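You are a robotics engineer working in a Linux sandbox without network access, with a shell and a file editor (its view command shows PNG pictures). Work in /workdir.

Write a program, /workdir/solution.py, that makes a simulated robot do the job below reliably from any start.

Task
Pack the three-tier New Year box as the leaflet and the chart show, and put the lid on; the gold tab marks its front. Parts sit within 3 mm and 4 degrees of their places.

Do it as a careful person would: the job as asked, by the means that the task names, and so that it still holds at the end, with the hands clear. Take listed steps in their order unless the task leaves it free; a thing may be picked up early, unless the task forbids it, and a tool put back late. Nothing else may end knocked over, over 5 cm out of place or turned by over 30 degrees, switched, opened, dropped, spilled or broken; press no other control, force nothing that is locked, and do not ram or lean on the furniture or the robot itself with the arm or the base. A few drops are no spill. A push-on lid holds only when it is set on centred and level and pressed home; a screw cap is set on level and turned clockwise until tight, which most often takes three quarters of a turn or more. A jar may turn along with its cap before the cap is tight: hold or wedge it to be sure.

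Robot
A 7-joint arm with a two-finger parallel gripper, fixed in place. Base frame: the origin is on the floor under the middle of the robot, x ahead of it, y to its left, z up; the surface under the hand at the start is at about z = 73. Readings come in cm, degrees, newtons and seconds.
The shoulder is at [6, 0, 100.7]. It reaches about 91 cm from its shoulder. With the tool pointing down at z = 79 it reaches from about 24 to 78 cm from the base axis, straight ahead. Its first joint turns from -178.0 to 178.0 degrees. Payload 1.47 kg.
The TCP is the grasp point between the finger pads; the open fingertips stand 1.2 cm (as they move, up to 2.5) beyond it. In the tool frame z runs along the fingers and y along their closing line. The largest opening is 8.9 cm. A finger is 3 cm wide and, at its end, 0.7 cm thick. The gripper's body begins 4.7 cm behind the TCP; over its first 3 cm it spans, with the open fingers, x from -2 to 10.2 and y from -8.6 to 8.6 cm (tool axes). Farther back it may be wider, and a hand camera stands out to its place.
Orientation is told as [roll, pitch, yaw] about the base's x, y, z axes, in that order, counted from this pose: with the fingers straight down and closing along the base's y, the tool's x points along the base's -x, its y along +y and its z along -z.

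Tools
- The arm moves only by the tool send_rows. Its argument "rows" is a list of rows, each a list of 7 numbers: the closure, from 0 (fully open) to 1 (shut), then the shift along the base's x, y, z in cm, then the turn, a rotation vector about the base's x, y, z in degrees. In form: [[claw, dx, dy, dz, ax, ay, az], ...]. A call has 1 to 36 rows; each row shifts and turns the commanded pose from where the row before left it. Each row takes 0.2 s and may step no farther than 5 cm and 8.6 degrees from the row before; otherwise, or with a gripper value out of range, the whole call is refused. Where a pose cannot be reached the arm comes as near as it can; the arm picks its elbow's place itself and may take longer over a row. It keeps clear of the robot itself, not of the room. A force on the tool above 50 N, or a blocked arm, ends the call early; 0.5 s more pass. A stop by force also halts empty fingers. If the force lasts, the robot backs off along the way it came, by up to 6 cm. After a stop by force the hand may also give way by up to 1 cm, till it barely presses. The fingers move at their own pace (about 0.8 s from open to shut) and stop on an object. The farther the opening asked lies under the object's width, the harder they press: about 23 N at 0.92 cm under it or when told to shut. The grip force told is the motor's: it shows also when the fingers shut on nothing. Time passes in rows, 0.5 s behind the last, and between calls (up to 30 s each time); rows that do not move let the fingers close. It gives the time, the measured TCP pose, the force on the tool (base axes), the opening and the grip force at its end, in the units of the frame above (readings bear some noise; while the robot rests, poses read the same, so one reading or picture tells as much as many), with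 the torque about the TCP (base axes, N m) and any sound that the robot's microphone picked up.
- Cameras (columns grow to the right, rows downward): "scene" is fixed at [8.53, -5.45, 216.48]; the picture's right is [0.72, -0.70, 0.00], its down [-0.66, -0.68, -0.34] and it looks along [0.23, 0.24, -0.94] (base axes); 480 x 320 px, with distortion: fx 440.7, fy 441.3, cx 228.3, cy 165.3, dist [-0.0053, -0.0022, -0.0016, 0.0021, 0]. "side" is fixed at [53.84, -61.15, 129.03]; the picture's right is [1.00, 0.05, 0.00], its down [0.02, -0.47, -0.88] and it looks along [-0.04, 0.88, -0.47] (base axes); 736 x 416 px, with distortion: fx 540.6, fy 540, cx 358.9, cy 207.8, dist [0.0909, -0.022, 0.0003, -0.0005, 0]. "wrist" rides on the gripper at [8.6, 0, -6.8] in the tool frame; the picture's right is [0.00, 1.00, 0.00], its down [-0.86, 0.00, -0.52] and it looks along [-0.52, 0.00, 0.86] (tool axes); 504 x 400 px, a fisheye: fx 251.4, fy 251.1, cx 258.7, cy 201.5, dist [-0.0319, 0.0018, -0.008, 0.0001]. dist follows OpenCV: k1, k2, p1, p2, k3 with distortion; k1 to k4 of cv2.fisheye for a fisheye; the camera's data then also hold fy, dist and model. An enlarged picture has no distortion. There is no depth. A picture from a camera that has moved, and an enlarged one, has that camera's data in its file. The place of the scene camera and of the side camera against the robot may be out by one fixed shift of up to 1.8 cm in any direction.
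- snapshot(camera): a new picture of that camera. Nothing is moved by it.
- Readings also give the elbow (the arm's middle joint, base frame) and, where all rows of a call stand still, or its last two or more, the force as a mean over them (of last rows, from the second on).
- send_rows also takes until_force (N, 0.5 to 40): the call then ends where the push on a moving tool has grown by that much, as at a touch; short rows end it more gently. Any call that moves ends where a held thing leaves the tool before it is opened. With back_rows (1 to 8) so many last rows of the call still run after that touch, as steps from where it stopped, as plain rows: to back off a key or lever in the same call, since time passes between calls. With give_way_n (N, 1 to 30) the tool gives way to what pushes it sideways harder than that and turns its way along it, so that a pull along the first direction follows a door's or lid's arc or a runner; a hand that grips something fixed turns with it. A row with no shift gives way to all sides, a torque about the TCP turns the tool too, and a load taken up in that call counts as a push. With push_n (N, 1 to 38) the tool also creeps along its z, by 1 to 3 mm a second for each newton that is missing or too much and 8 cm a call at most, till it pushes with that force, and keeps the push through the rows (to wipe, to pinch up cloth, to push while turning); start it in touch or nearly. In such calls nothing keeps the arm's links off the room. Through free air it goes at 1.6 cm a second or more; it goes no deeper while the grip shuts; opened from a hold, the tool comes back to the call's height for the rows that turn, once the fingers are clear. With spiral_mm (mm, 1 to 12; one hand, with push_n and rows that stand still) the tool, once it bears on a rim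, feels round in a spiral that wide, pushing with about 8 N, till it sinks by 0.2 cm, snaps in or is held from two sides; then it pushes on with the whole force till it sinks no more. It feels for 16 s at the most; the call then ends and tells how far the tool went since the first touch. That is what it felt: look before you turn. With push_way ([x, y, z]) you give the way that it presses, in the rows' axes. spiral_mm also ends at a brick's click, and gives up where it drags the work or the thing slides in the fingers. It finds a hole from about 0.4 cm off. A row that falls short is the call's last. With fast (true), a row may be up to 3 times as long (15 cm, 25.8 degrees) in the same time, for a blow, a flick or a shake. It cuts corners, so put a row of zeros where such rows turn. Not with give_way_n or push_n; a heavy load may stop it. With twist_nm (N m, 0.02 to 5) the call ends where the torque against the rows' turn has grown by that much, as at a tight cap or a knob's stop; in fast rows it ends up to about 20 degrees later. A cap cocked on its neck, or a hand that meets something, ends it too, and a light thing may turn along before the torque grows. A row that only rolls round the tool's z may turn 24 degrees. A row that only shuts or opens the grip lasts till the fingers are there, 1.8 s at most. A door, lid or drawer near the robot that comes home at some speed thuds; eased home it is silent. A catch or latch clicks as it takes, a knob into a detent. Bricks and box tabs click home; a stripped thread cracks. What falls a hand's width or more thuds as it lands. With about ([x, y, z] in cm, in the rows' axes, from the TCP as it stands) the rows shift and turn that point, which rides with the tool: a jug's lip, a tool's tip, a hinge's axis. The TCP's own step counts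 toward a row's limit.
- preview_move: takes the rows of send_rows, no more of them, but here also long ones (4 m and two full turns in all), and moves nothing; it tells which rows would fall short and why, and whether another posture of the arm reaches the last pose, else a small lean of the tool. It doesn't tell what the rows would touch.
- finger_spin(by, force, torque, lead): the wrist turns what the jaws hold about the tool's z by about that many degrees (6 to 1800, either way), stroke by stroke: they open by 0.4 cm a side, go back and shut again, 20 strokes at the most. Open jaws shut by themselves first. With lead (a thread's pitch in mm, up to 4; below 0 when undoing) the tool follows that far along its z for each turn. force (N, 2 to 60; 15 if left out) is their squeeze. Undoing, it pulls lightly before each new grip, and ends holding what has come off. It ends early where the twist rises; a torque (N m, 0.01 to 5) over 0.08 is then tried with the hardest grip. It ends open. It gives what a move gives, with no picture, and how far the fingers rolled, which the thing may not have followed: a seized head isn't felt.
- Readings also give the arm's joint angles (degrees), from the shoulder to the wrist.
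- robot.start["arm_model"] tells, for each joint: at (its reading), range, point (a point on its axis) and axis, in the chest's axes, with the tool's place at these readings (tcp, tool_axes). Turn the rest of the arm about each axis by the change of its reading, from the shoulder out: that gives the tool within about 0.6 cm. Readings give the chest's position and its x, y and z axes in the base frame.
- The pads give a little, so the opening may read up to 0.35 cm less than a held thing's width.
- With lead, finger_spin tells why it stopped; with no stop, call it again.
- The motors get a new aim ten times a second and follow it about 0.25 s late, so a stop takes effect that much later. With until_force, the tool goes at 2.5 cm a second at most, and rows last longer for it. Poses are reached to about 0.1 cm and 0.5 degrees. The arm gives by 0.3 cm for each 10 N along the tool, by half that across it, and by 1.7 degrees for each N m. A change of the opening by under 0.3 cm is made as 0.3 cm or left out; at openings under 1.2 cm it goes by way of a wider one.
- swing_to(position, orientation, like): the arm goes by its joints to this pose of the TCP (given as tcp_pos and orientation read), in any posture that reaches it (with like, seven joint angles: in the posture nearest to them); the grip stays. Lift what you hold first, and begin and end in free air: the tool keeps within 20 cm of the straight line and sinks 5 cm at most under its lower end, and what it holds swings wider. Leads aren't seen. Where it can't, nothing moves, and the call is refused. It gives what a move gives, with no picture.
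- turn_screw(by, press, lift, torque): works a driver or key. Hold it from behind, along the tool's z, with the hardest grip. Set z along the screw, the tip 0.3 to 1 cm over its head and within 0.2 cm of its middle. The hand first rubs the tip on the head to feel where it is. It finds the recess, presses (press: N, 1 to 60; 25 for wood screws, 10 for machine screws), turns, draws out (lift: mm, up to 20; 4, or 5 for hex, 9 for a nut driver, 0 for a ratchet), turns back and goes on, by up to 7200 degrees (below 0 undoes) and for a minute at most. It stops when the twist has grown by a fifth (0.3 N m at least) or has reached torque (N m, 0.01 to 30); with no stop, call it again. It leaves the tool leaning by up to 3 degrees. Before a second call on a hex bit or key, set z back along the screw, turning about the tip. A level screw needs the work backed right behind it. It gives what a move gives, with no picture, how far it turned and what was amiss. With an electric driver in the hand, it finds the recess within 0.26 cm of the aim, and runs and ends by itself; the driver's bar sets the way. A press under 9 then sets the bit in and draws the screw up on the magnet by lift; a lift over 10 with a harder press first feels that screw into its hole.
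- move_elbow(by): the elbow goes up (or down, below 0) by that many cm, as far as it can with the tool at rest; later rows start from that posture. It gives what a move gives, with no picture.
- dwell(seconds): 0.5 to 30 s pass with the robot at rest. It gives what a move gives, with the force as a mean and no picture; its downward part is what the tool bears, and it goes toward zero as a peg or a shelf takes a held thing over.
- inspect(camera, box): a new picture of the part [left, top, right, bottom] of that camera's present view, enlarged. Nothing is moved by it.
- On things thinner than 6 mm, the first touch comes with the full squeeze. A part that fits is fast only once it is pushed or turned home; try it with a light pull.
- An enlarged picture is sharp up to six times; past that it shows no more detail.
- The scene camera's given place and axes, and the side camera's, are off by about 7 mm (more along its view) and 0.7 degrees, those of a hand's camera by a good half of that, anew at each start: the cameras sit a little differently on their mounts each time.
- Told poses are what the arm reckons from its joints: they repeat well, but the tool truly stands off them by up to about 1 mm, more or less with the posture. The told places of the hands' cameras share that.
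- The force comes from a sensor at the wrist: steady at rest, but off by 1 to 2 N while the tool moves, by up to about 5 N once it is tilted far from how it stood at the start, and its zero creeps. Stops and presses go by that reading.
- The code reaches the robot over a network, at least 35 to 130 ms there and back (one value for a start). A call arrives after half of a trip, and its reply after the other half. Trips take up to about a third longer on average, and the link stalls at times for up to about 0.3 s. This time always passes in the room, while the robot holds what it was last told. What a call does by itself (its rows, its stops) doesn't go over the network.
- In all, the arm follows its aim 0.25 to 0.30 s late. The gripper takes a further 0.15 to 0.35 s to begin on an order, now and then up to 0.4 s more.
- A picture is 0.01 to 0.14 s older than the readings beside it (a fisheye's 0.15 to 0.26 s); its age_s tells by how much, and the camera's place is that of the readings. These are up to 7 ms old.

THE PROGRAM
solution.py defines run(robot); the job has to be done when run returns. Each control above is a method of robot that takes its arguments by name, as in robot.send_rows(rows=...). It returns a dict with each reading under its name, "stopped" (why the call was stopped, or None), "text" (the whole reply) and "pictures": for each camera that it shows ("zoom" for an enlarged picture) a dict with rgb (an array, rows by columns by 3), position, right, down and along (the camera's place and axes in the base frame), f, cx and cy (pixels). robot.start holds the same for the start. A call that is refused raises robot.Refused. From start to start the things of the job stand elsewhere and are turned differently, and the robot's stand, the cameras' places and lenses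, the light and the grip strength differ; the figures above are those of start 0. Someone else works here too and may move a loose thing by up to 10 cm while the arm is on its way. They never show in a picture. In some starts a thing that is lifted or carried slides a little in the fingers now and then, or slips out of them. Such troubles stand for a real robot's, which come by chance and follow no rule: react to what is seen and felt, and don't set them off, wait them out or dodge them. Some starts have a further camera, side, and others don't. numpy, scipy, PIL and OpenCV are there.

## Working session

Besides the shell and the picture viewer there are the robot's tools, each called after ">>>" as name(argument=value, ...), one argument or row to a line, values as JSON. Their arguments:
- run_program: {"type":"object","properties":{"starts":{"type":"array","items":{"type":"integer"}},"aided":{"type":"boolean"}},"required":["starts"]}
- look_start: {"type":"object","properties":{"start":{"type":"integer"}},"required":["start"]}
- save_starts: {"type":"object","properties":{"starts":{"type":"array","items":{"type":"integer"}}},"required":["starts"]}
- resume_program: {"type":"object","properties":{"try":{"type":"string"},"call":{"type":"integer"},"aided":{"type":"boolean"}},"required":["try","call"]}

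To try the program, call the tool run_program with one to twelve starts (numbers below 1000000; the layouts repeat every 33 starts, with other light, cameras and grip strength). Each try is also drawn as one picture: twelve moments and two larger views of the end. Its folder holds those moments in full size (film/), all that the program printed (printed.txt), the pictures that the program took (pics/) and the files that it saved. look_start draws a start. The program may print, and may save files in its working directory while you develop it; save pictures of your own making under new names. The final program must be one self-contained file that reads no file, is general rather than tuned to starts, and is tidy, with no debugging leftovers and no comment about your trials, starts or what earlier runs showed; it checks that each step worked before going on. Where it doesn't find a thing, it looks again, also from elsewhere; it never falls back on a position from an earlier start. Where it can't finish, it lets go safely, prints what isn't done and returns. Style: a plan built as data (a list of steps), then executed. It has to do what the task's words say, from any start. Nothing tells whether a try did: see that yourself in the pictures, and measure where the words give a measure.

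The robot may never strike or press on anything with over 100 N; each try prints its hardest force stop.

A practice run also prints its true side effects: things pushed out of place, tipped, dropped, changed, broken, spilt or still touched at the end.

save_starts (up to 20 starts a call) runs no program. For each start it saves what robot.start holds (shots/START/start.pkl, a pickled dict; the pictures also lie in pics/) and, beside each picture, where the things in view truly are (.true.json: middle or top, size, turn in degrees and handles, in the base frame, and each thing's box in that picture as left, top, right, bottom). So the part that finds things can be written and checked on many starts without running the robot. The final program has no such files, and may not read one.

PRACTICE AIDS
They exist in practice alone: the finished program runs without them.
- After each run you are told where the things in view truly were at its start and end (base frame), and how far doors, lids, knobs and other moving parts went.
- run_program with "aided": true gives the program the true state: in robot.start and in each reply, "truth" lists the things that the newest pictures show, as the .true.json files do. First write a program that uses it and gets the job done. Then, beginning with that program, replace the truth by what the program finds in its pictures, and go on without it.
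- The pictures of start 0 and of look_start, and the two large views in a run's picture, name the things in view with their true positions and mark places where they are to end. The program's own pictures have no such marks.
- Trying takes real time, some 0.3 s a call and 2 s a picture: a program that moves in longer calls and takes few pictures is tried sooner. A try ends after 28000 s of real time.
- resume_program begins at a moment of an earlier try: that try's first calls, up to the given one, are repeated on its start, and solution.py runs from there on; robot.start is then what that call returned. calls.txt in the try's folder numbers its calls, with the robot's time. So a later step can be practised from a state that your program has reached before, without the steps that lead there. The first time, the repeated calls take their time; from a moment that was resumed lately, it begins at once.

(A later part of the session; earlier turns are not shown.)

```bash
cd /workdir; cat src/60_hand.py src/70_finder.py
```

```text
# ---------------------------------------------------------------- moving about

CUP_TOP = TABLE + 4.7


def hump(heights, slope=3.5):
    """Heights along a way, no lower than the given ones or their neighbours, that rise once and fall once."""
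    heights = ndimage.maximum_filter1d(heights, 3)
    heights = np.minimum(np.maximum.accumulate(heights), np.maximum.accumulate(heights[::-1])[::-1])
    steps = np.arange(len(heights))
    return (heights - slope * np.abs(steps - steps[:, None])).max(1)


class Hand:
    """Takes the hand, and what it holds, about the scene."""

    def __init__(self, robot, scene):
        self.robot, self.scene = robot, scene
        self.arm = Arm(robot)
        self.camera = Camera(robot, self.arm)
        self.held = self.in_hand = self.grip = None

    @property
    def pose(self):
        return self.arm.pose

    def body(self, hand):
        """The corners of the hand and of what it holds, at a hand pose."""
        points = hand_corners(hand, self.arm.gap)
        return np.r_[points, self.held.hull(pose=hand @ self.in_hand)] if self.held else points

    def follow(self, poses, **options):
        """Goes through the poses and keeps track of the held part. Tells whether it got through."""
        through = self.arm.follow(poses, **options)
        if self.held:
            part, before = self.held, self.held.position
            part.pose = self.pose @ self.in_hand
            if abs(self.arm.gap - self.grip.width) > 0.25:
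                back = before - part.position
                self.held, part.pose = None, shifted(part.pose, back * 4 / max(4, np.linalg.norm(back)))
                raise Dropped(f"the {part.name} slipped out of the fingers")
        return through

    def go(self, poses):
        if not self.follow(poses):
            raise Stuck(f"the arm {self.arm.stopped}")

    def slide(self, goal, pace=1.5):
        self.go(self.arm.line(goal, pace))

    def rise(self, by, pace=1.0, way=UP):
        self.follow(self.arm.line(within_reach(shifted(self.pose, way * by)), pace))

    def height_over(self, goal, way=UP):
        return (self.pose[:3, 3] - goal[:3, 3]) @ way

    def lower(self, goal, pace, force, way=UP):
        """Comes straight down on a goal until it is there or feels something. Tells how high over it it stopped."""
        start = shifted(goal, way * max(0.0, self.height_over(goal, way)))
        self.follow([start] + self.arm.line(goal, pace, start), until_force=force)
        return self.height_over(goal, way)

    def feel(self, goal, pace, force=2.5):
        """Goes gently to a goal. Tells whether it felt nothing on the way."""
        return self.follow(self.arm.line(goal, pace), until_force=force)

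    def settle(self, goal, leeway, friction=0.0):
        """Lowers the held part to a goal, tapping round it if it stops short. Tells whether it got there."""
        for tap in range(7):
            aim = shifted(goal, toward(137.5 * tap) * 0.045 * math.sqrt(tap) - UP * 0.5)
            height = self.lower(aim, self.held.pace, 3.0) - 0.5
            if height > leeway and friction:
                height = self.lower(aim, self.held.pace, friction) - 0.5
            if height < leeway:
                return True
            self.rise(0.5, 0.5)
        return False

    def safe_heights(self, poses):
        """The height at which the hand passes over everything, for each of some poses. A load is carried low."""
        points = skin(hand_blocks(self.arm.gap), 2.0)
        if self.held:
            points = np.r_[points, carry(self.in_hand, skin(self.held.blocks, 2.0))]
        floor = CUP_TOP if self.held else self.scene.height() + 1.3
        depths = self.scene.depth(np.array([carry(pose, points) for pose in poses]), self.held, floor)
        return np.array([pose[2, 3] for pose in poses]) + depths.max(1) + 1.2

    def travel(self, goal):
        """Up, across and down to a hand pose."""
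        if apart(goal[:3, 3], self.pose[:3, 3]) < 1.0 and angle_between(goal, self.pose) < 3:
            return self.slide(goal)
        if not self.held and abs(self.arm.joints[2]) > 45:
            self.square_up()
        path = [self.pose] + self.arm.arc(goal, 3.0 if self.held else 4.0)
        if self.held:
            path = [shifted(pose, UP * (min(self.pose[2, 3], goal[2, 3]) - pose[2, 3])) for pose in path]
        heights = hump(self.safe_heights(path))
        heights[[0, -1]] = np.maximum(heights[[0, -1]], (self.pose[2, 3], goal[2, 3]))
        path = [self.off_papers(within_reach(raised(pose, height))) for pose, height in zip(path, heights)]
        self.go(self.arm.line(path[0], 2.0) + path[1:] + self.arm.line(goal, 2.0, path[-1]))

    def off_papers(self, hand):
        depth = self.scene.in_papers(self.body(hand))
        return shifted(hand, -self.scene.papers[0][0] * (1, 1, 0) * depth) if depth else hand

    def square_up(self):
        """Gives the arm its usual posture. A swing may dip, so the hand first rises well clear; outward too, if it has to."""
        for out in (0, 4, 8):
            clear = shifted(raised(self.pose, self.safe_heights([self.pose])[0] + 4), toward(azimuth(self.pose[:3, 3])) * out)
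            if self.follow(self.arm.line(within_reach(clear), 2.0)):
                with contextlib.suppress(self.robot.Refused):
                    self.arm.square_up()
                return

    def look(self, pose, points=None):
        """A picture from a hand pose, enlarged round the points if there are any."""
        try:
            self.travel(pose)
        except Stuck:
            if self.held:
                raise
            self.square_up()
            self.travel(pose)
        return self.camera.wide() if points is None else self.camera.close(points)

    def take(self, part, grip):
        """Picks a part up, after a last look from straight over the grip."""
        self.arm.set_opening(grip.opening)
        lookout = self.scene.lookout(part, part.pose @ grip.hand, grip.opening)
        pose, support = part.refine(self.look(lookout, part.hull(1.2)))
        if support < part.sure:
            raise NotThere(f"the {part.name} is not where it was")
        part.pose = part.stood = pose
        goal = pose @ grip.hand
        way = way_out(goal)
        start = shifted(goal, way * self.height_over(goal, way))
        if apart(start[:3, 3], self.pose[:3, 3]) > 0.5:
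            self.slide(within_reach(start))
        if self.lower(goal, 0.35, 4.0, way) > 0.5:
            self.scene.blocked.append(goal)
            raise Trouble(f"the fingers met something beside the {part.name}")
        if grip.gropes:
            self.lower(shifted(goal, -way * 1.2), 0.08, 3.0, way)
            self.rise(0.2, 0.1)
        self.arm.move_fingers(grip.width - 0.7)
        if abs(self.arm.gap - grip.width) > 0.25:
            self.scene.blocked.append(goal)
            raise NotThere(f"the fingers did not get hold of the {part.name}")
        self.held, self.grip, self.in_hand = part, grip, np.linalg.inv(self.pose) @ pose
        self.in_hand[1, 3] -= (self.in_hand @ grip.hand)[1, 3]
        self.rise(4.5, 0.75, way)

    def drag(self, part, touch, goal):
        """Slides a part to a goal under the shut fingertips."""
        self.arm.set_opening(0.0)
        self.travel(within_reach(shifted(touch, UP * 4)))
        if self.lower(shifted(touch, UP), 0.3, 3.0) > 0.3 or self.lower(shifted(touch, -1.2 * UP), 0.07, 2.0) < 0.1:
            self.scene.blocked.append(touch)
            raise NotThere(f"the fingertips did not come down on the {part.name}")
        self.follow(self.arm.line(goal @ np.linalg.inv(part.pose) @ self.pose, 0.3), push_n=3.0)
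        part.pose = part.stood = goal
        self.rise(4.0)

    def holding(self, pose):
        """The hand pose that puts the held part at a pose."""
        return pose @ np.linalg.inv(self.in_hand)

    def see_held(self, view):
        """Measures how the held part sits in the fingers."""
        part = self.held
        pose, support = fit(part, [view], part.pose, part.play)
        if support > 0.45:
            part.pose, self.in_hand = pose, np.linalg.inv(view.hand) @ pose

    def give_up(self):
        """Lowers what the hand holds until it rests on something, and lets go."""
        with contextlib.suppress(Trouble):
            if self.held:
                self.lower(shifted(self.pose, UP * (TABLE - self.held.hull()[:, 2].min())), 0.3, 3.0)
        self.let_go(self.arm.gap + 1.0, self.scene.height() + 1.0)

    def let_go(self, opening, height):
        """Opens and draws the fingertips up to a height."""
        self.held = None
        self.arm.move_fingers(opening)
        self.rise(max(1.0, height - self.body(self.pose)[:, 2].min()))
# ---------------------------------------------------------------- finding the parts


def nearest_views(views, place):
    return sorted(views, key=lambda view: apart(view.eye, place))[:3]


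class Finder:
    """Looks for the parts and enters them in the scene."""

    def __init__(self, hand):
        self.hand, self.scene = hand, hand.scene
        self.views, self.as_found, self.surveys = [], [], 0
        self.random = np.random.default_rng(0)

    def survey(self):
        """Pictures of the whole table, from other places each time."""
        shift = (0, 9, -7)[self.surveys % 3]
        places = [(angle, 63) for angle in np.linspace(-45, 90, 7)] + [(angle, 41) for angle in np.linspace(90, -45, 6)]
        self.views = [self.hand.look(overlook(angle + shift, radius)) for angle, radius in places]
        self.surveys += 1
        return self.views

    def candidates(self, kind, views, count):
        """The likeliest poses of a kind of part, away from the parts that are known."""
        eyes = np.array([view.eye for view in views])
        middle = (eyes.min(0) + eyes.max(0)) / 2
        sheet = Sheet(frame((*middle[:2], kind.level)), np.ptp(eyes, axis=0).max() / 2 + 36, 0.25)
        allowed = np.any([sheet.distance_from(eye) < 32 for eye in eyes], axis=0) & (sheet.distance_from(SHOULDER) > 18)
        breadth = np.abs(kind("").hull(pose=frame())[:, :2]).min()
        for part in self.scene.others(None):
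            allowed &= part.distance_to(sheet.points) > 0.7 * breadth
        layers = kind.layers(sheet.laid_out(views), sheet.cell)
        return [pose for _, pose in sheet.best_places(layers, kind.stencil, kind.yaws, allowed, count, 1.7 * breadth)]

    def checked(self, kind, guesses):
        """Those of the guesses that a close look bears out, each as a part with the picture of it."""
        for guess in guesses:
            part = kind("", guess)
            view = self.hand.look(over(part.position), part.hull(1.5))
            part.pose, support = part.measure([view])
            if support >= kind.sure and all(other.distance_to(part.position) > 1 for other in self.scene.others(None)):
                yield part, view

    def find_box(self):
        """Finds the footed tier and its front, and calibrates the camera on it."""
        for _ in range(4):
            views, tiers = self.survey(), []
            for guess in self.candidates(Tier, views, 3):
                tiers.append(fit(Tier(""), nearest_views(views, guess[:3, 3]), shifted(guess, UP * 0.4),
                                 (1, 1, 1.5, 0, 0, 5), (1.0, 0.6, 0.3, 0.2)))
            pose, _ = max(tiers, key=lambda tier: (tier[1] > 0.4, tier[0][2, 3]))
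            box = BottomTier("bottom tier", frame((*pose[:2, 3], BottomTier.level), yaw=yaw_of(pose)))
            views = [self.hand.look(pose, box.hull(1.5)) for pose in self.poses_round(box)]
            if calibrate(self.hand.camera, box, views) > 0.75 and box.face_front(views) > 0.3:
                self.scene.parts[box.name] = box
                self.scene.packed.append(box)
                return
            self.hand.camera.error = np.zeros(6)
        raise Missing("the bottom tier with its gold tab was not found")

    @staticmethod
    def poses_round(box):
        """For each side of the box, a hand pose over its middle and one that shows that side's foot."""
        angle, poses = azimuth(box.position), []
        for roll in sorted(wrap(angle - yaw_of(box.pose) - side) for side in (0, 90, 180, 270)):
            heading = angle - np.clip(roll, -135, 135)
            outside = box.position + toward(angle - roll) * 13.5 - toward(heading) * 8.65
            poses += [hand_at(box.position + UP * 7, heading), hand_at(outside + UP * 15, heading)]
        return [within_reach(pose) for pose in poses]

    def find(self, parts, near=None):
        """Finds some parts, first round a place if one is given, then all over the table."""
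        for part in parts:
            part.pose, part.strayed = None, False
        for attempt in range(4):
            views = self.survey() if attempt else self.views if near is None else [self.hand.look(over(near))]
            for kind in (Tier, Lid, Rack, Tray, Cup):
                missing = [part for part in parts if type(part) is kind and part.pose is None]
                if missing and kind is Cup:
                    self.find_cups(missing, views)
                elif missing:
                    for part, (found, _) in zip(missing, self.checked(kind, self.candidates(kind, views, len(missing) + 2))):
                        part.pose = found.pose
            if near is None:
                self.scene.spread = np.concatenate([part.hull() for part in self.scene.others(None)])
            for part in parts:
                if part.pose is None and part.falls:
                    self.search(part, self.likely_places(part, views, near, attempt), TELLING if attempt else CLEAR)
            if all(part.pose is not None for part in parts):
                return
        raise Missing("not found: " + ", ".join(part.name for part in parts if part.pose is None))

    def remember(self, rack):
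        """Keeps the survey, less the rack. A divider looks like the table and the board, so only new edges tell of one."""
        self.as_found = [view.without(np.r_[rack.hull(), rack.hull() + 2.6 * UP]) for view in self.views]

    def still_stands(self, part):
        """Looks whether a divider stands upright where it last did. There only its top may show well."""
        if not isinstance(part, Divider) or not part.upright(part.stood):
            return False
        part.pose, views = part.stood, self.views_round(part.stood[:3, 3], part.half + 3)
        pose, support = part.measure(views)
        part.pose = part.right_way_round(pose, views) if part.strayed else pose
        return support > Divider.sure

    def find_near(self, part, place):
        if not self.still_stands(part):
            self.find([part], place)

    def confirm(self, part):
        """Measures a part that has just been set down or dragged. One that stands on end shows too little from above."""
        if np.ptp(part.hull()[:, 2]) < 7:
            self.find_near(part, part.middle)

    def likely_places(self, part, views, near, attempt):
        """Where, and how far round, to search for a part that was not found standing upright."""
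        if near is not None:
            yield near, 12
        if part.perches:
            yield from ((pose[:3, 3], 3) for pose in self.candidates(type(part), views, 3 + attempt))
        if near is not None:
            places = [near + toward(angle + 20 * attempt) * (12 + 3 * attempt) for angle in range(0, 360, 60)]
            yield from ((place, 10) for place in places if self.scene.table_under(place) > -7)

    def search(self, part, places, best):
        """Searches round some places for a part in any attitude, until a match leaves no doubt. Takes the best, if it beats a score.

        A match counts for less where the fingers have failed."""
        for place, reach in places:
            score, pose = self.locate(part, place, reach)
            score *= 0.8 ** sum(distance_to(part.hull(pose=pose), hand[:3, 3]) < 2 for hand in self.scene.blocked)
            if score > best:
                best, part.pose, part.strayed = score, pose, True
            if best > CLEAR:
                break

    def locate(self, part, place, reach):
        """The score and pose of a part's best match round a place; if it is any good, from a closer look."""
        size = np.linalg.norm(np.ptp(part.hull(pose=frame()), axis=0)) / 2
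        seeds = [] if part.stood is None else jiggled(np.array([part.stood] * 2000), 0.3, 3, self.random)
        for _ in range(2):
            views = self.views_round(place, min(reach, 7) + size)
            poses = np.array([*self.scattered(part, place, reach), *seeds])
            pose, score = likeliest(part.shape(), poses, *self.evidence(part, place, views), self.random)
            if score < 0.75 * TELLING:
                return 0.0, pose
            place, reach, seeds = part.hull(pose=pose).mean(0), size / 2, jiggled(np.array([pose] * 2000), 0.2, 2, self.random)
        pose = part.sharpened(pose, views)
        return (0.0 if self.is_other_food(part, pose, views[1]) else score), pose

    def is_other_food(self, part, pose, view):
        """Whether a match for a cup is one that stands outside the box and plainly holds something else."""
        cup = Cup(part.name, pose)
        if not isinstance(part, Cup) or not cup.upright(pose) or self.scene.cell_of(cup) is not None:
            return False
        unlike = cup.unlikeness(view)
        return unlike[cup.name] > min(unlike.values()) + 0.3

    def wood_tones(self, place):
        """The tones of the well-lit table round a place."""
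        sheet = Sheet(frame((*place[:2], TABLE)), 30, 0.5)
        seen = tones(sheet.laid_out(nearest_views(self.views, place)))[self.scene.table_under(sheet.points) > -2]
        seen = seen[(seen[:, 1] < 0.5) & (seen[:, 2] > 0.15)]
        return np.median(seen[seen[:, 0] >= np.median(seen[:, 0])], axis=0)

    def evidence(self, part, place, views):
        """What some views of a place may show of a part, what the first survey showed there, and the relief there."""
        for other in self.scene.others(part):
            if other.falls == part.falls and other.rough_grips and other not in self.scene.covered():
                views = [view.without(other.hull(0.1 - 0.4 * other.perches)) for view in views]
        near = [other for other in self.scene.others(part) if other.distance_to(place) < 25]
        wood = self.wood_tones(place)
        earlier = nearest_views(self.as_found, place) if isinstance(part, Divider) else []
        return ([Evidence(view, place, wood, near) for view in views], [Evidence(view, place, wood, []) for view in earlier],
                Relief(near, place))

    def scattered(self, part, place, reach):
        """Poses at random in which a part may have come to lie round a place, on the table or on other parts."""
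        random, count = self.random, round(17000 * reach)
        poses = np.array([part.lying(fall) for fall in part.falls])[random.integers(len(part.falls), size=count)]
        leans = random.normal(0, 18, (count, 3)) * (random.random((count, 1)) < 0.6)
        poses[:, :3] = turn(leans) @ turn(UP * random.uniform(0, 360, (count, 1))) @ poses[:, :3]
        spots = place + random.normal(0, reach / 2, (count, 3))
        spots[:, 2] = TABLE
        ground = TABLE + self.scene.depth(spots, part, TABLE + 1, 5.0) * random.uniform(-0.3, 1, count).clip(0)
        spots[:, 2] = ground - (poses[:, 2, :3] @ part.hull(pose=frame()).T).min(1) - poses[:, 2, 3]
        poses[:, :3, 3] += spots
        return poses

    def views_round(self, place, reach):
        """Pictures of a place and of what is within reach of it, from three sides."""
        angle, radius = azimuth(place), apart(place, SHOULDER)
        points = [place + point for point in ring(reach, 0, 45)] + [(*place[:2], TABLE)]
        swing = math.degrees(12 / radius)
        self.hand.arm.set_opening(WIDEST)
        return [self.hand.look(overlook(angle + side * swing, radius + out), points) for side, out in ((-1, -2), (0, -15), (1, -2))]

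    def find_cups(self, missing, views):
        """Looks at likely places until the missing cups are among those seen. Others seen there have been moved."""
        loose = [part for part in self.scene.loose() if isinstance(part, Cup)]
        poses, costs, pairs = [], [], []
        for cup, view in self.checked(Cup, self.candidates(Cup, views, len(missing) + 8)):
            if any(apart(cup.position, pose[:3, 3]) < 3 for pose in poses):
                continue
            unlike = cup.unlikeness(view)
            poses.append(cup.pose)
            costs.append([min(unlike[part.name], 1.0) for part in loose])
            pairs = [(loose[column], poses[row], costs[row][column]) for row, column in zip(*linear_sum_assignment(costs))]
            if all(any(part is found and cost < 0.55 for found, _, cost in pairs) for part in missing):
                break
        for part, pose, cost in pairs:
            if cost < (0.75 if part in missing else 0.4):
                part.pose = pose

    def spare_places(self, part, rest):
        """Level, empty places for a part in some turn, each with how busy it looks.

        They are well within reach and among the other parts, so that they are on the table."""
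        *half, height = part.hull(pose=part.lying(rest)).max(0)
        if height > 30 * min(half):
            return [(0.0, pose) for pose in self.scene.leaning_places(part, rest)]
        sheet = Sheet(frame((*SHOULDER[:2], TABLE + 0.5)), 72, 0.25)
        oblong, radius = max(half) > 3.5, sheet.distance_from(SHOULDER)
        allowed = (self.scene.table_under(sheet.points) > max(half) + 1) & (radius > 34) & (radius < 62)
        room = np.min([other.distance_to(sheet.points) for other in self.scene.others(part)], axis=0)
        busy = slopes(sheet.laid_out(self.views), sheet.cell, 0.3)[0] + 0.2 * (room < 1.5) + 50 * (room == 0)

        def footprint(x, y):
            beyond = np.hypot(np.maximum(abs(x) - half[0], 0), np.maximum(abs(y) - half[1], 0)) if oblong else np.hypot(x, y) - 2.5
            return [-mean_over(beyond < 1.5)]

        places = sheet.best_places([busy], footprint, range(0, 180, 15) if oblong else (0,), allowed, 20, 4.0)
        return [(-score, turned(shifted(pose, -0.5 * UP), yaw) @ part.lying(rest))
                for score, pose in places if score > -0.5 for yaw in range(0, 360, 180 if oblong else 30)]
```

```bash
cd /workdir; cat src/80_packer.py src/90_plan.py
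```

```text
# ---------------------------------------------------------------- packing

MOVES = 12  # how many moves a part may need to get to its place


class Packer:
    """Carries out the steps of the plan."""

    def __init__(self, robot):
        self.scene = Scene()
        self.hand = Hand(robot, self.scene)
        self.finder = Finder(self.hand)

    def find_parts(self):
        self.hand.square_up()
        self.finder.find_box()
        rack = Rack("rack")
        parts = [Tier("middle tier"), Tier("top tier"), Lid("lid"), rack, Tray("prawn tray")] + [Cup(food) for food in Cup.foods]
        self.scene.parts.update({part.name: part for part in parts})
        self.finder.find(parts)
        self.scene.parts.update({part.name: part for part in rack.dividers()})
        self.finder.remember(rack)
        self.scene.place_papers(yaw_of(rack.pose) + 90)

    def clear_round_box(self):
        """Brings out what would be out of the hand's reach beside the grown box."""
        for part in self.scene.loose():
            if part.perches and not self.scene.handy(part, part.pose):
                self.keep_trying(part, self.bring_out)

    def pack(self, name, x=0.0, y=0.0, yaw=0.0):
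        part = self.scene.parts[name]
        part.places = [frame((x, y, part.seat), yaw=yaw + extra) for extra in range(0, 360, max(part.period, 90))]
        try:
            self.keep_trying(part, self.put_in)
        except HemmedIn:
            if not self.scene.twins(part):
                raise
            self.scene.swap(part, self.scene.twins(part)[-1])
            return self.pack(name, x, y, yaw)
        self.scene.packed.append(part)

    def check_tier(self):
        """Checks that the food in the top tier still sits at its places, and puts right what doesn't."""
        packed = self.scene.packed
        for part in [part for part in packed if part.perches and part not in self.scene.covered()]:
            packed.remove(part)
            self.keep_trying(part, self.put_in)
            packed.append(part)

    def keep_trying(self, part, action):
        """Does something with a part; after a trouble it frees the hand, finds the part if it is lost, and starts anew."""
        troubles, lost_at = [], None
        while len(troubles) < 12 and all(troubles.count(trouble) < 4 for trouble in troubles):
            try:
                if troubles:
                    self.free_hand()
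                if lost_at is not None:
                    self.find_again(part, lost_at)
                    lost_at = None
                return action(part)
            except (Missing, HemmedIn):
                raise
            except Trouble as trouble:
                print(f"{part.name}: {trouble}")
                troubles.append(str(trouble))
                if isinstance(trouble, NotThere):
                    lost_at = part.middle
        raise Trouble(troubles[-1])

    def find_again(self, part, place):
        self.finder.find_near(part, place)
        part.sure = part.fairly_sure if apart(part.middle, place) < 1.0 else type(part).sure

    def free_hand(self):
        """Puts down what the hand holds, where it came from if it stood well there, and draws the hand up."""
        hand, part = self.hand, self.hand.held
        if not part:
            hand.let_go(hand.arm.gap + 0.6, self.scene.height() + 1.0)
        elif part.strayed or isinstance(part, Divider):
            self.set_down(self.next_stand(part, [(0, hand.grip, part.pose)])[2])
        else:
            self.set_down(part.stood)

    def examine(self, part):
        """Measures a small part's height and lean from two sides."""
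        obstacles = self.scene.obstacles(part)
        ways = self.scene.ways_to_grip(part, part.grips, obstacles) or self.scene.ways_to_grip(part, part.rough_grips, obstacles)
        if not ways:
            raise NotThere(f"there is no room to grip the {part.name}")
        _, grip, stance = ways[0]
        heading = heading_and_lean(stance @ grip.hand)[0]
        sides = [within_reach(hand_at(part.position + UP * up, heading + yaw), 0.9) for up in (12, 17, 22) for yaw in (90, -90)]
        side = min(sides, key=lambda hand: self.scene.cost(hand, grip.opening, obstacles) + 0.3 * hand[2, 3])
        self.hand.arm.set_opening(grip.opening)
        views = [self.hand.look(hand, part.hull(1.5)) for hand in (side, within_reach(shifted(stance @ grip.hand, UP * 7)))]
        pose, support = part.measure(views)
        if support < 0.8 * part.sure:
            raise NotThere(f"the {part.name} is not where it was")
        part.pose = levelled(pose, part.aslant)

    def set_down(self, pose):
        """Stands the held part at a place on the table or on the board."""
        hand, part = self.hand, self.hand.held
        goal = hand.holding(pose)
        hand.travel(within_reach(shifted(goal, UP * 5.5)))
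        if not hand.settle(goal, 2.2):
            hand.lower(goal, 0.2, 3.0)
        hand.let_go(hand.grip.width + 1.2, part.hull()[:, 2].max() + 1.0)
        part.pose = part.stood = levelled(part.pose, part.rights)
        part.strayed |= isinstance(part, Divider)

    def leads_on(self, part, pose, better_rests, obstacles):
        """Whether a part set down at a pose is handy there, or can be taken on to a better rest."""
        pose = levelled(pose, part.rights)
        if part.upright(pose):
            return self.scene.handy(part, pose)
        grips = [grip for grip in part.rough_grips if any(can_rest(part, rest, grip) for rest in better_rests)]
        return bool(self.scene.ways_to_grip(part, grips, obstacles, pose))

    def next_stand(self, part, ways):
        """The one of some ways to grip a part, and the spare place, that bring it nearest to being handy."""
        scene, obstacles = self.scene, self.scene.obstacles(part)
        ways = sorted({id(way[1]): way for way in reversed(ways)}.values(), key=lambda way: way[0])
        for rank, rests in enumerate(part.rests):
            options = []
            for rest in rests:
                usable = [way for way in ways if can_rest(part, rest, way[1])][:6]
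                for busy, place in self.finder.spare_places(part, rest) if usable else ():
                    options.append(min(((cost + 30 * busy + scene.cost(place @ grip.hand, grip.opening, obstacles), grip, stance, place)
                                        for cost, grip, stance in usable), key=lambda option: option[0]))
            for cost, grip, stance, place in sorted(options, key=lambda option: option[0])[:60]:
                if cost < math.inf and self.leads_on(part, place, sum(part.rests[:rank], []), obstacles):
                    return grip, stance, place
        raise Trouble(f"there is no spare place for the {part.name}")

    def drag(self, part, way):
        if not way:
            raise HemmedIn(f"there is no room to grip the {part.name}")
        self.hand.drag(part, *way)

    def is_ready(self, part, box_height=None):
        """Whether a part can be gripped for packing as it stands."""
        if part.perches and not part.strayed:
            self.examine(part)
        ways = part.upright(part.pose) and self.scene.ways_to_grip(part, part.grips, self.scene.obstacles(part, box_height))
        return bool(ways) or not part.rough_grips

    def improve(self, part):
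        """Takes a part that is far off, hemmed in, aslant or fallen over one move toward standing upright at a spare place."""
        scene, cell = self.scene, self.scene.cell_of(part)
        ways = scene.ways_to_grip(part, part.rough_grips, scene.obstacles(part)) or cell is not None and scene.ways_out_of(cell, part)
        if ways:
            grip, part.pose, place = self.next_stand(part, ways)
            self.hand.take(part, grip)
            self.set_down(place)
        elif scene.twins(part) and scene.parts["rack"].distance_to(part.middle) == 0:
            raise HemmedIn(f"the {part.name} lies between its neighbours")
        else:
            self.drag(part, scene.way_to_drag(part) if cell is None else scene.way_to_nudge(part, scene.centred(part, cell)))
        if part.strayed or not ways:
            self.finder.confirm(part)

    def bring_out(self, part):
        for _ in range(MOVES):
            if self.is_ready(part, FULL_HEIGHT):
                return
            self.improve(part)
        raise Trouble(f"the {part.name} does not stand up")

    def put_in(self, part):
        """Brings a part to its place in the top tier, from wherever it lies, and checks that it sits there."""
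        for _ in range(MOVES):
            place = self.scene.place_taken(part)
            if place is not None:
                if self.sits_right(part, place):
                    return
                if not part.perches:
                    raise NotThere(f"the {part.name} does not sit right")
                self.drag(part, self.scene.way_to_nudge(part, part.turned_like(self.scene.top_tier.pose @ place)))
            elif self.is_ready(part):
                self.carry_in(part)
            else:
                self.improve(part)
        raise Trouble(f"the {part.name} does not come to its place")

    def carry_in(self, part):
        scene, tier = self.scene, self.scene.top_tier
        options = []
        for cost, grip, stance in scene.ways_to_grip(part, part.grips, scene.obstacles(part))[:12]:
            hands = [(tier.pose @ place @ part.slant @ grip.hand, place) for place in part.places]
            options += [(cost + scene.cost(hand, part.parting, NOTHING), grip, stance, place) for hand, place in hands]
        cost, grip, stance, place = min(options, key=lambda option: option[0], default=(math.inf,) * 4)
        if cost == math.inf:
            raise NotThere(f"there is no way to grip the {part.name}")
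        part.pose = stance
        self.hand.take(part, grip)
        self.insert(part, place)
        part.pose = part.stood = tier.pose @ place
        part.strayed = False

    def goal(self, place):
        """The hand pose in which the held part is at its place."""
        return self.hand.holding(self.scene.top_tier.pose @ place @ self.hand.held.slant)

    def hovering(self, place):
        goal = self.goal(place)
        return shifted(goal, UP * (self.scene.top_tier.position[2] + 1.2 - self.hand.body(goal)[:, 2].min()))

    def see_box(self, view):
        """Measures the top tier anew. Tells whether it is about where it was."""
        tier = self.scene.top_tier
        level = BottomTier.level + Tier.seat * (sum(isinstance(part, Tier) for part in self.scene.packed) - 1)
        guess = frame((*tier.position[:2], level), yaw=yaw_of(tier.pose))
        pose, support = best_of(fit(tier, [view], guess, (0.4, 0.4, 0, 0, 0, 2), (reach, reach / 2, 0.15, 0.08)) for reach in (0.25, 0.6))
        if support > 0.5:
            self.scene.move_box(pose)
        return support > 0.5

    def aim(self, part, place):
        """Hovers over the box and measures it and the held part in one picture. Tells whether the box was there."""
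        view = self.hand.look(backed(self.hovering(place), part.aside))
        if part.play:
            self.hand.see_held(view)
        return self.see_box(view.without(part.hull(0.15)))

    def seek_box(self):
        """Finds the box again after it has been shifted, looking past what the hand holds."""
        tier, hand, views = self.scene.top_tier, self.hand, []
        for roll in (-70, 70, 0):
            heading = azimuth(tier.position) - roll
            view = hand.look(within_reach(hand_at(tier.position + UP * 16, heading)))
            views.append(view.without(hand.held.hull(0.3)) if hand.held else view)
        guess = tier.matched(views, tier.pose, 12, range(-42, 43, 3))[1]
        pose, support = fit(tier, views, guess, (0.6, 0.6, 0, 0, 0, 4))
        if support < 0.5:
            raise Trouble("the box is not where it was")
        self.scene.move_box(pose)

    def lead_in(self, divider, place):
        """A divider fits so closely that one end goes in first and feels for the wall. Tells whether it got past the rim."""
        hand = self.hand

        def tipped(x, up=4.15, pitch=7):
            return self.goal(place @ divider.tipped(x, up, pitch))

        hand.slide(tipped(-0.35, 6.1), 1.0)
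        if not hand.feel(tipped(-0.35), 0.2) or hand.feel(tipped(0.45), 0.04):
            return False
        hand.in_hand = hand.in_hand @ frame((self.ahead(hand.pose, tipped(0.0), place), 0, 0))
        return hand.feel(tipped(0.04, pitch=0), 0.15, 6.0)

    def ahead(self, hand, other, place):
        """How far one hand pose lies behind another, along the x axis of a place."""
        return (other[:3, 3] - hand[:3, 3]) @ (self.scene.top_tier.pose @ place)[:3, 0]

    def insert(self, part, place):
        hand = self.hand
        for attempt in range(4):
            if not self.aim(part, place):
                self.seek_box()
                continue
            led_in = self.lead_in(part, place) if isinstance(part, Divider) else hand.follow(hand.arm.line(self.hovering(place), 1.0))
            if led_in and hand.settle(self.goal(place), part.leeway, part.friction):
                break
            hand.slide(raised(hand.pose, self.hovering(place)[2, 3]), 0.5)
        else:
            raise Trouble(f"the {part.name} does not go in")
        if part.press:
            hand.lower(shifted(hand.pose, -UP * 0.8), 0.1, part.press)
        hand.let_go(part.parting, max(self.scene.top_tier.position[2], part.hull()[:, 2].max()) + 1.0)

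    def sits_right(self, part, place):
        """Checks by eye, from up to three sides, whether a part sits at its place. Raises NotThere if it isn't seen."""
        hand, tier, sightings = self.hand, self.scene.top_tier, []
        height, expected = max(tier.position[2], part.position[2]) + 9, part.pose
        for heading in azimuth(part.position) + np.array([0, -60, 60]):
            view = hand.look(within_reach(hand_at((*(expected[:3, 3] - 3 * toward(heading))[:2], height), heading)))
            part.pose = expected
            if not part.aside:
                self.see_box(view)
                view = hand.camera.close(part.hull(1.2))
            pose, support = part.refine(view)
            off = np.linalg.inv(tier.pose @ place) @ pose
            sightings.append((support, pose))
            if support > 0.8 * part.sure and part.fits(off):
                part.pose = turned(pose, -yaw_of(place)) if isinstance(part, Tier) else pose
                return True
        support, part.pose = max(sightings, key=lambda sighting: sighting[0])
        if support < 0.8 * part.sure:
            raise NotThere(f"the {part.name} is not at its place")
        return False
# ---------------------------------------------------------------- the plan

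# Places are in the box as seen from the gold tab: x to the right, y to the back.
LEFT, RIGHT, FRONT, BACK = -CELL, CELL, -CELL, CELL
DIAGONAL = 45

PLAN = [
    ("find the parts", Packer.find_parts, ()),
    ("bottom tier: divider from left to right", Packer.pack, ("first lower divider", 0, 0, 0)),
    ("bottom tier: divider from front to back", Packer.pack, ("first crossing divider", 0, 0, 90)),
    ("bottom tier: taro", Packer.pack, ("taro", LEFT, BACK, DIAGONAL)),
    ("bottom tier: carrot", Packer.pack, ("carrot", RIGHT, BACK, DIAGONAL)),
    ("bottom tier: lotus root", Packer.pack, ("lotus root", LEFT, FRONT, DIAGONAL)),
    ("bottom tier: kelp roll", Packer.pack, ("kelp roll", RIGHT, FRONT, DIAGONAL)),
    ("bottom tier: check", Packer.check_tier, ()),
    ("make room round the box", Packer.clear_round_box, ()),
    ("middle tier on", Packer.pack, ("middle tier",)),
    ("middle tier: divider from left to right", Packer.pack, ("second lower divider", 0, 0, 0)),
    ("middle tier: divider from front to back", Packer.pack, ("second crossing divider", 0, 0, 90)),
    ("middle tier: black beans", Packer.pack, ("black bean", LEFT, BACK, DIAGONAL)),
    ("middle tier: chestnuts", Packer.pack, ("chestnut", RIGHT, BACK, DIAGONAL)),
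    ("middle tier: green beans", Packer.pack, ("green bean", LEFT, FRONT, DIAGONAL)),
    ("middle tier: salmon roe", Packer.pack, ("salmon roe", RIGHT, FRONT, DIAGONAL)),
    ("middle tier: check", Packer.check_tier, ()),
    ("top tier on", Packer.pack, ("top tier",)),
    ("top tier: divider from left to right", Packer.pack, ("third lower divider", 0, 0, 0)),
    ("top tier: short divider in the front half", Packer.pack, ("short divider", 0, -3.2, -90)),
    ("top tier: prawns", Packer.pack, ("prawn tray", 0, BACK, 0)),
    ("top tier: fish cake", Packer.pack, ("fish cake", LEFT, FRONT, DIAGONAL)),
    ("top tier: egg roll", Packer.pack, ("egg roll", RIGHT, FRONT, DIAGONAL)),
    ("top tier: check", Packer.check_tier, ()),
    ("lid on", Packer.pack, ("lid",)),
]


def run(robot):
    packer = Packer(robot)
    for index, (title, action, details) in enumerate(PLAN):
        try:
            action(packer, *details)
        except Trouble as trouble:
            print(f"Stopped: {trouble}. Not done: " + "; ".join(title for title, _, _ in PLAN[index:]))
            break
        print("done:", title)
    try:
        packer.free_hand()
    except Trouble:
        packer.hand.give_up()
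```

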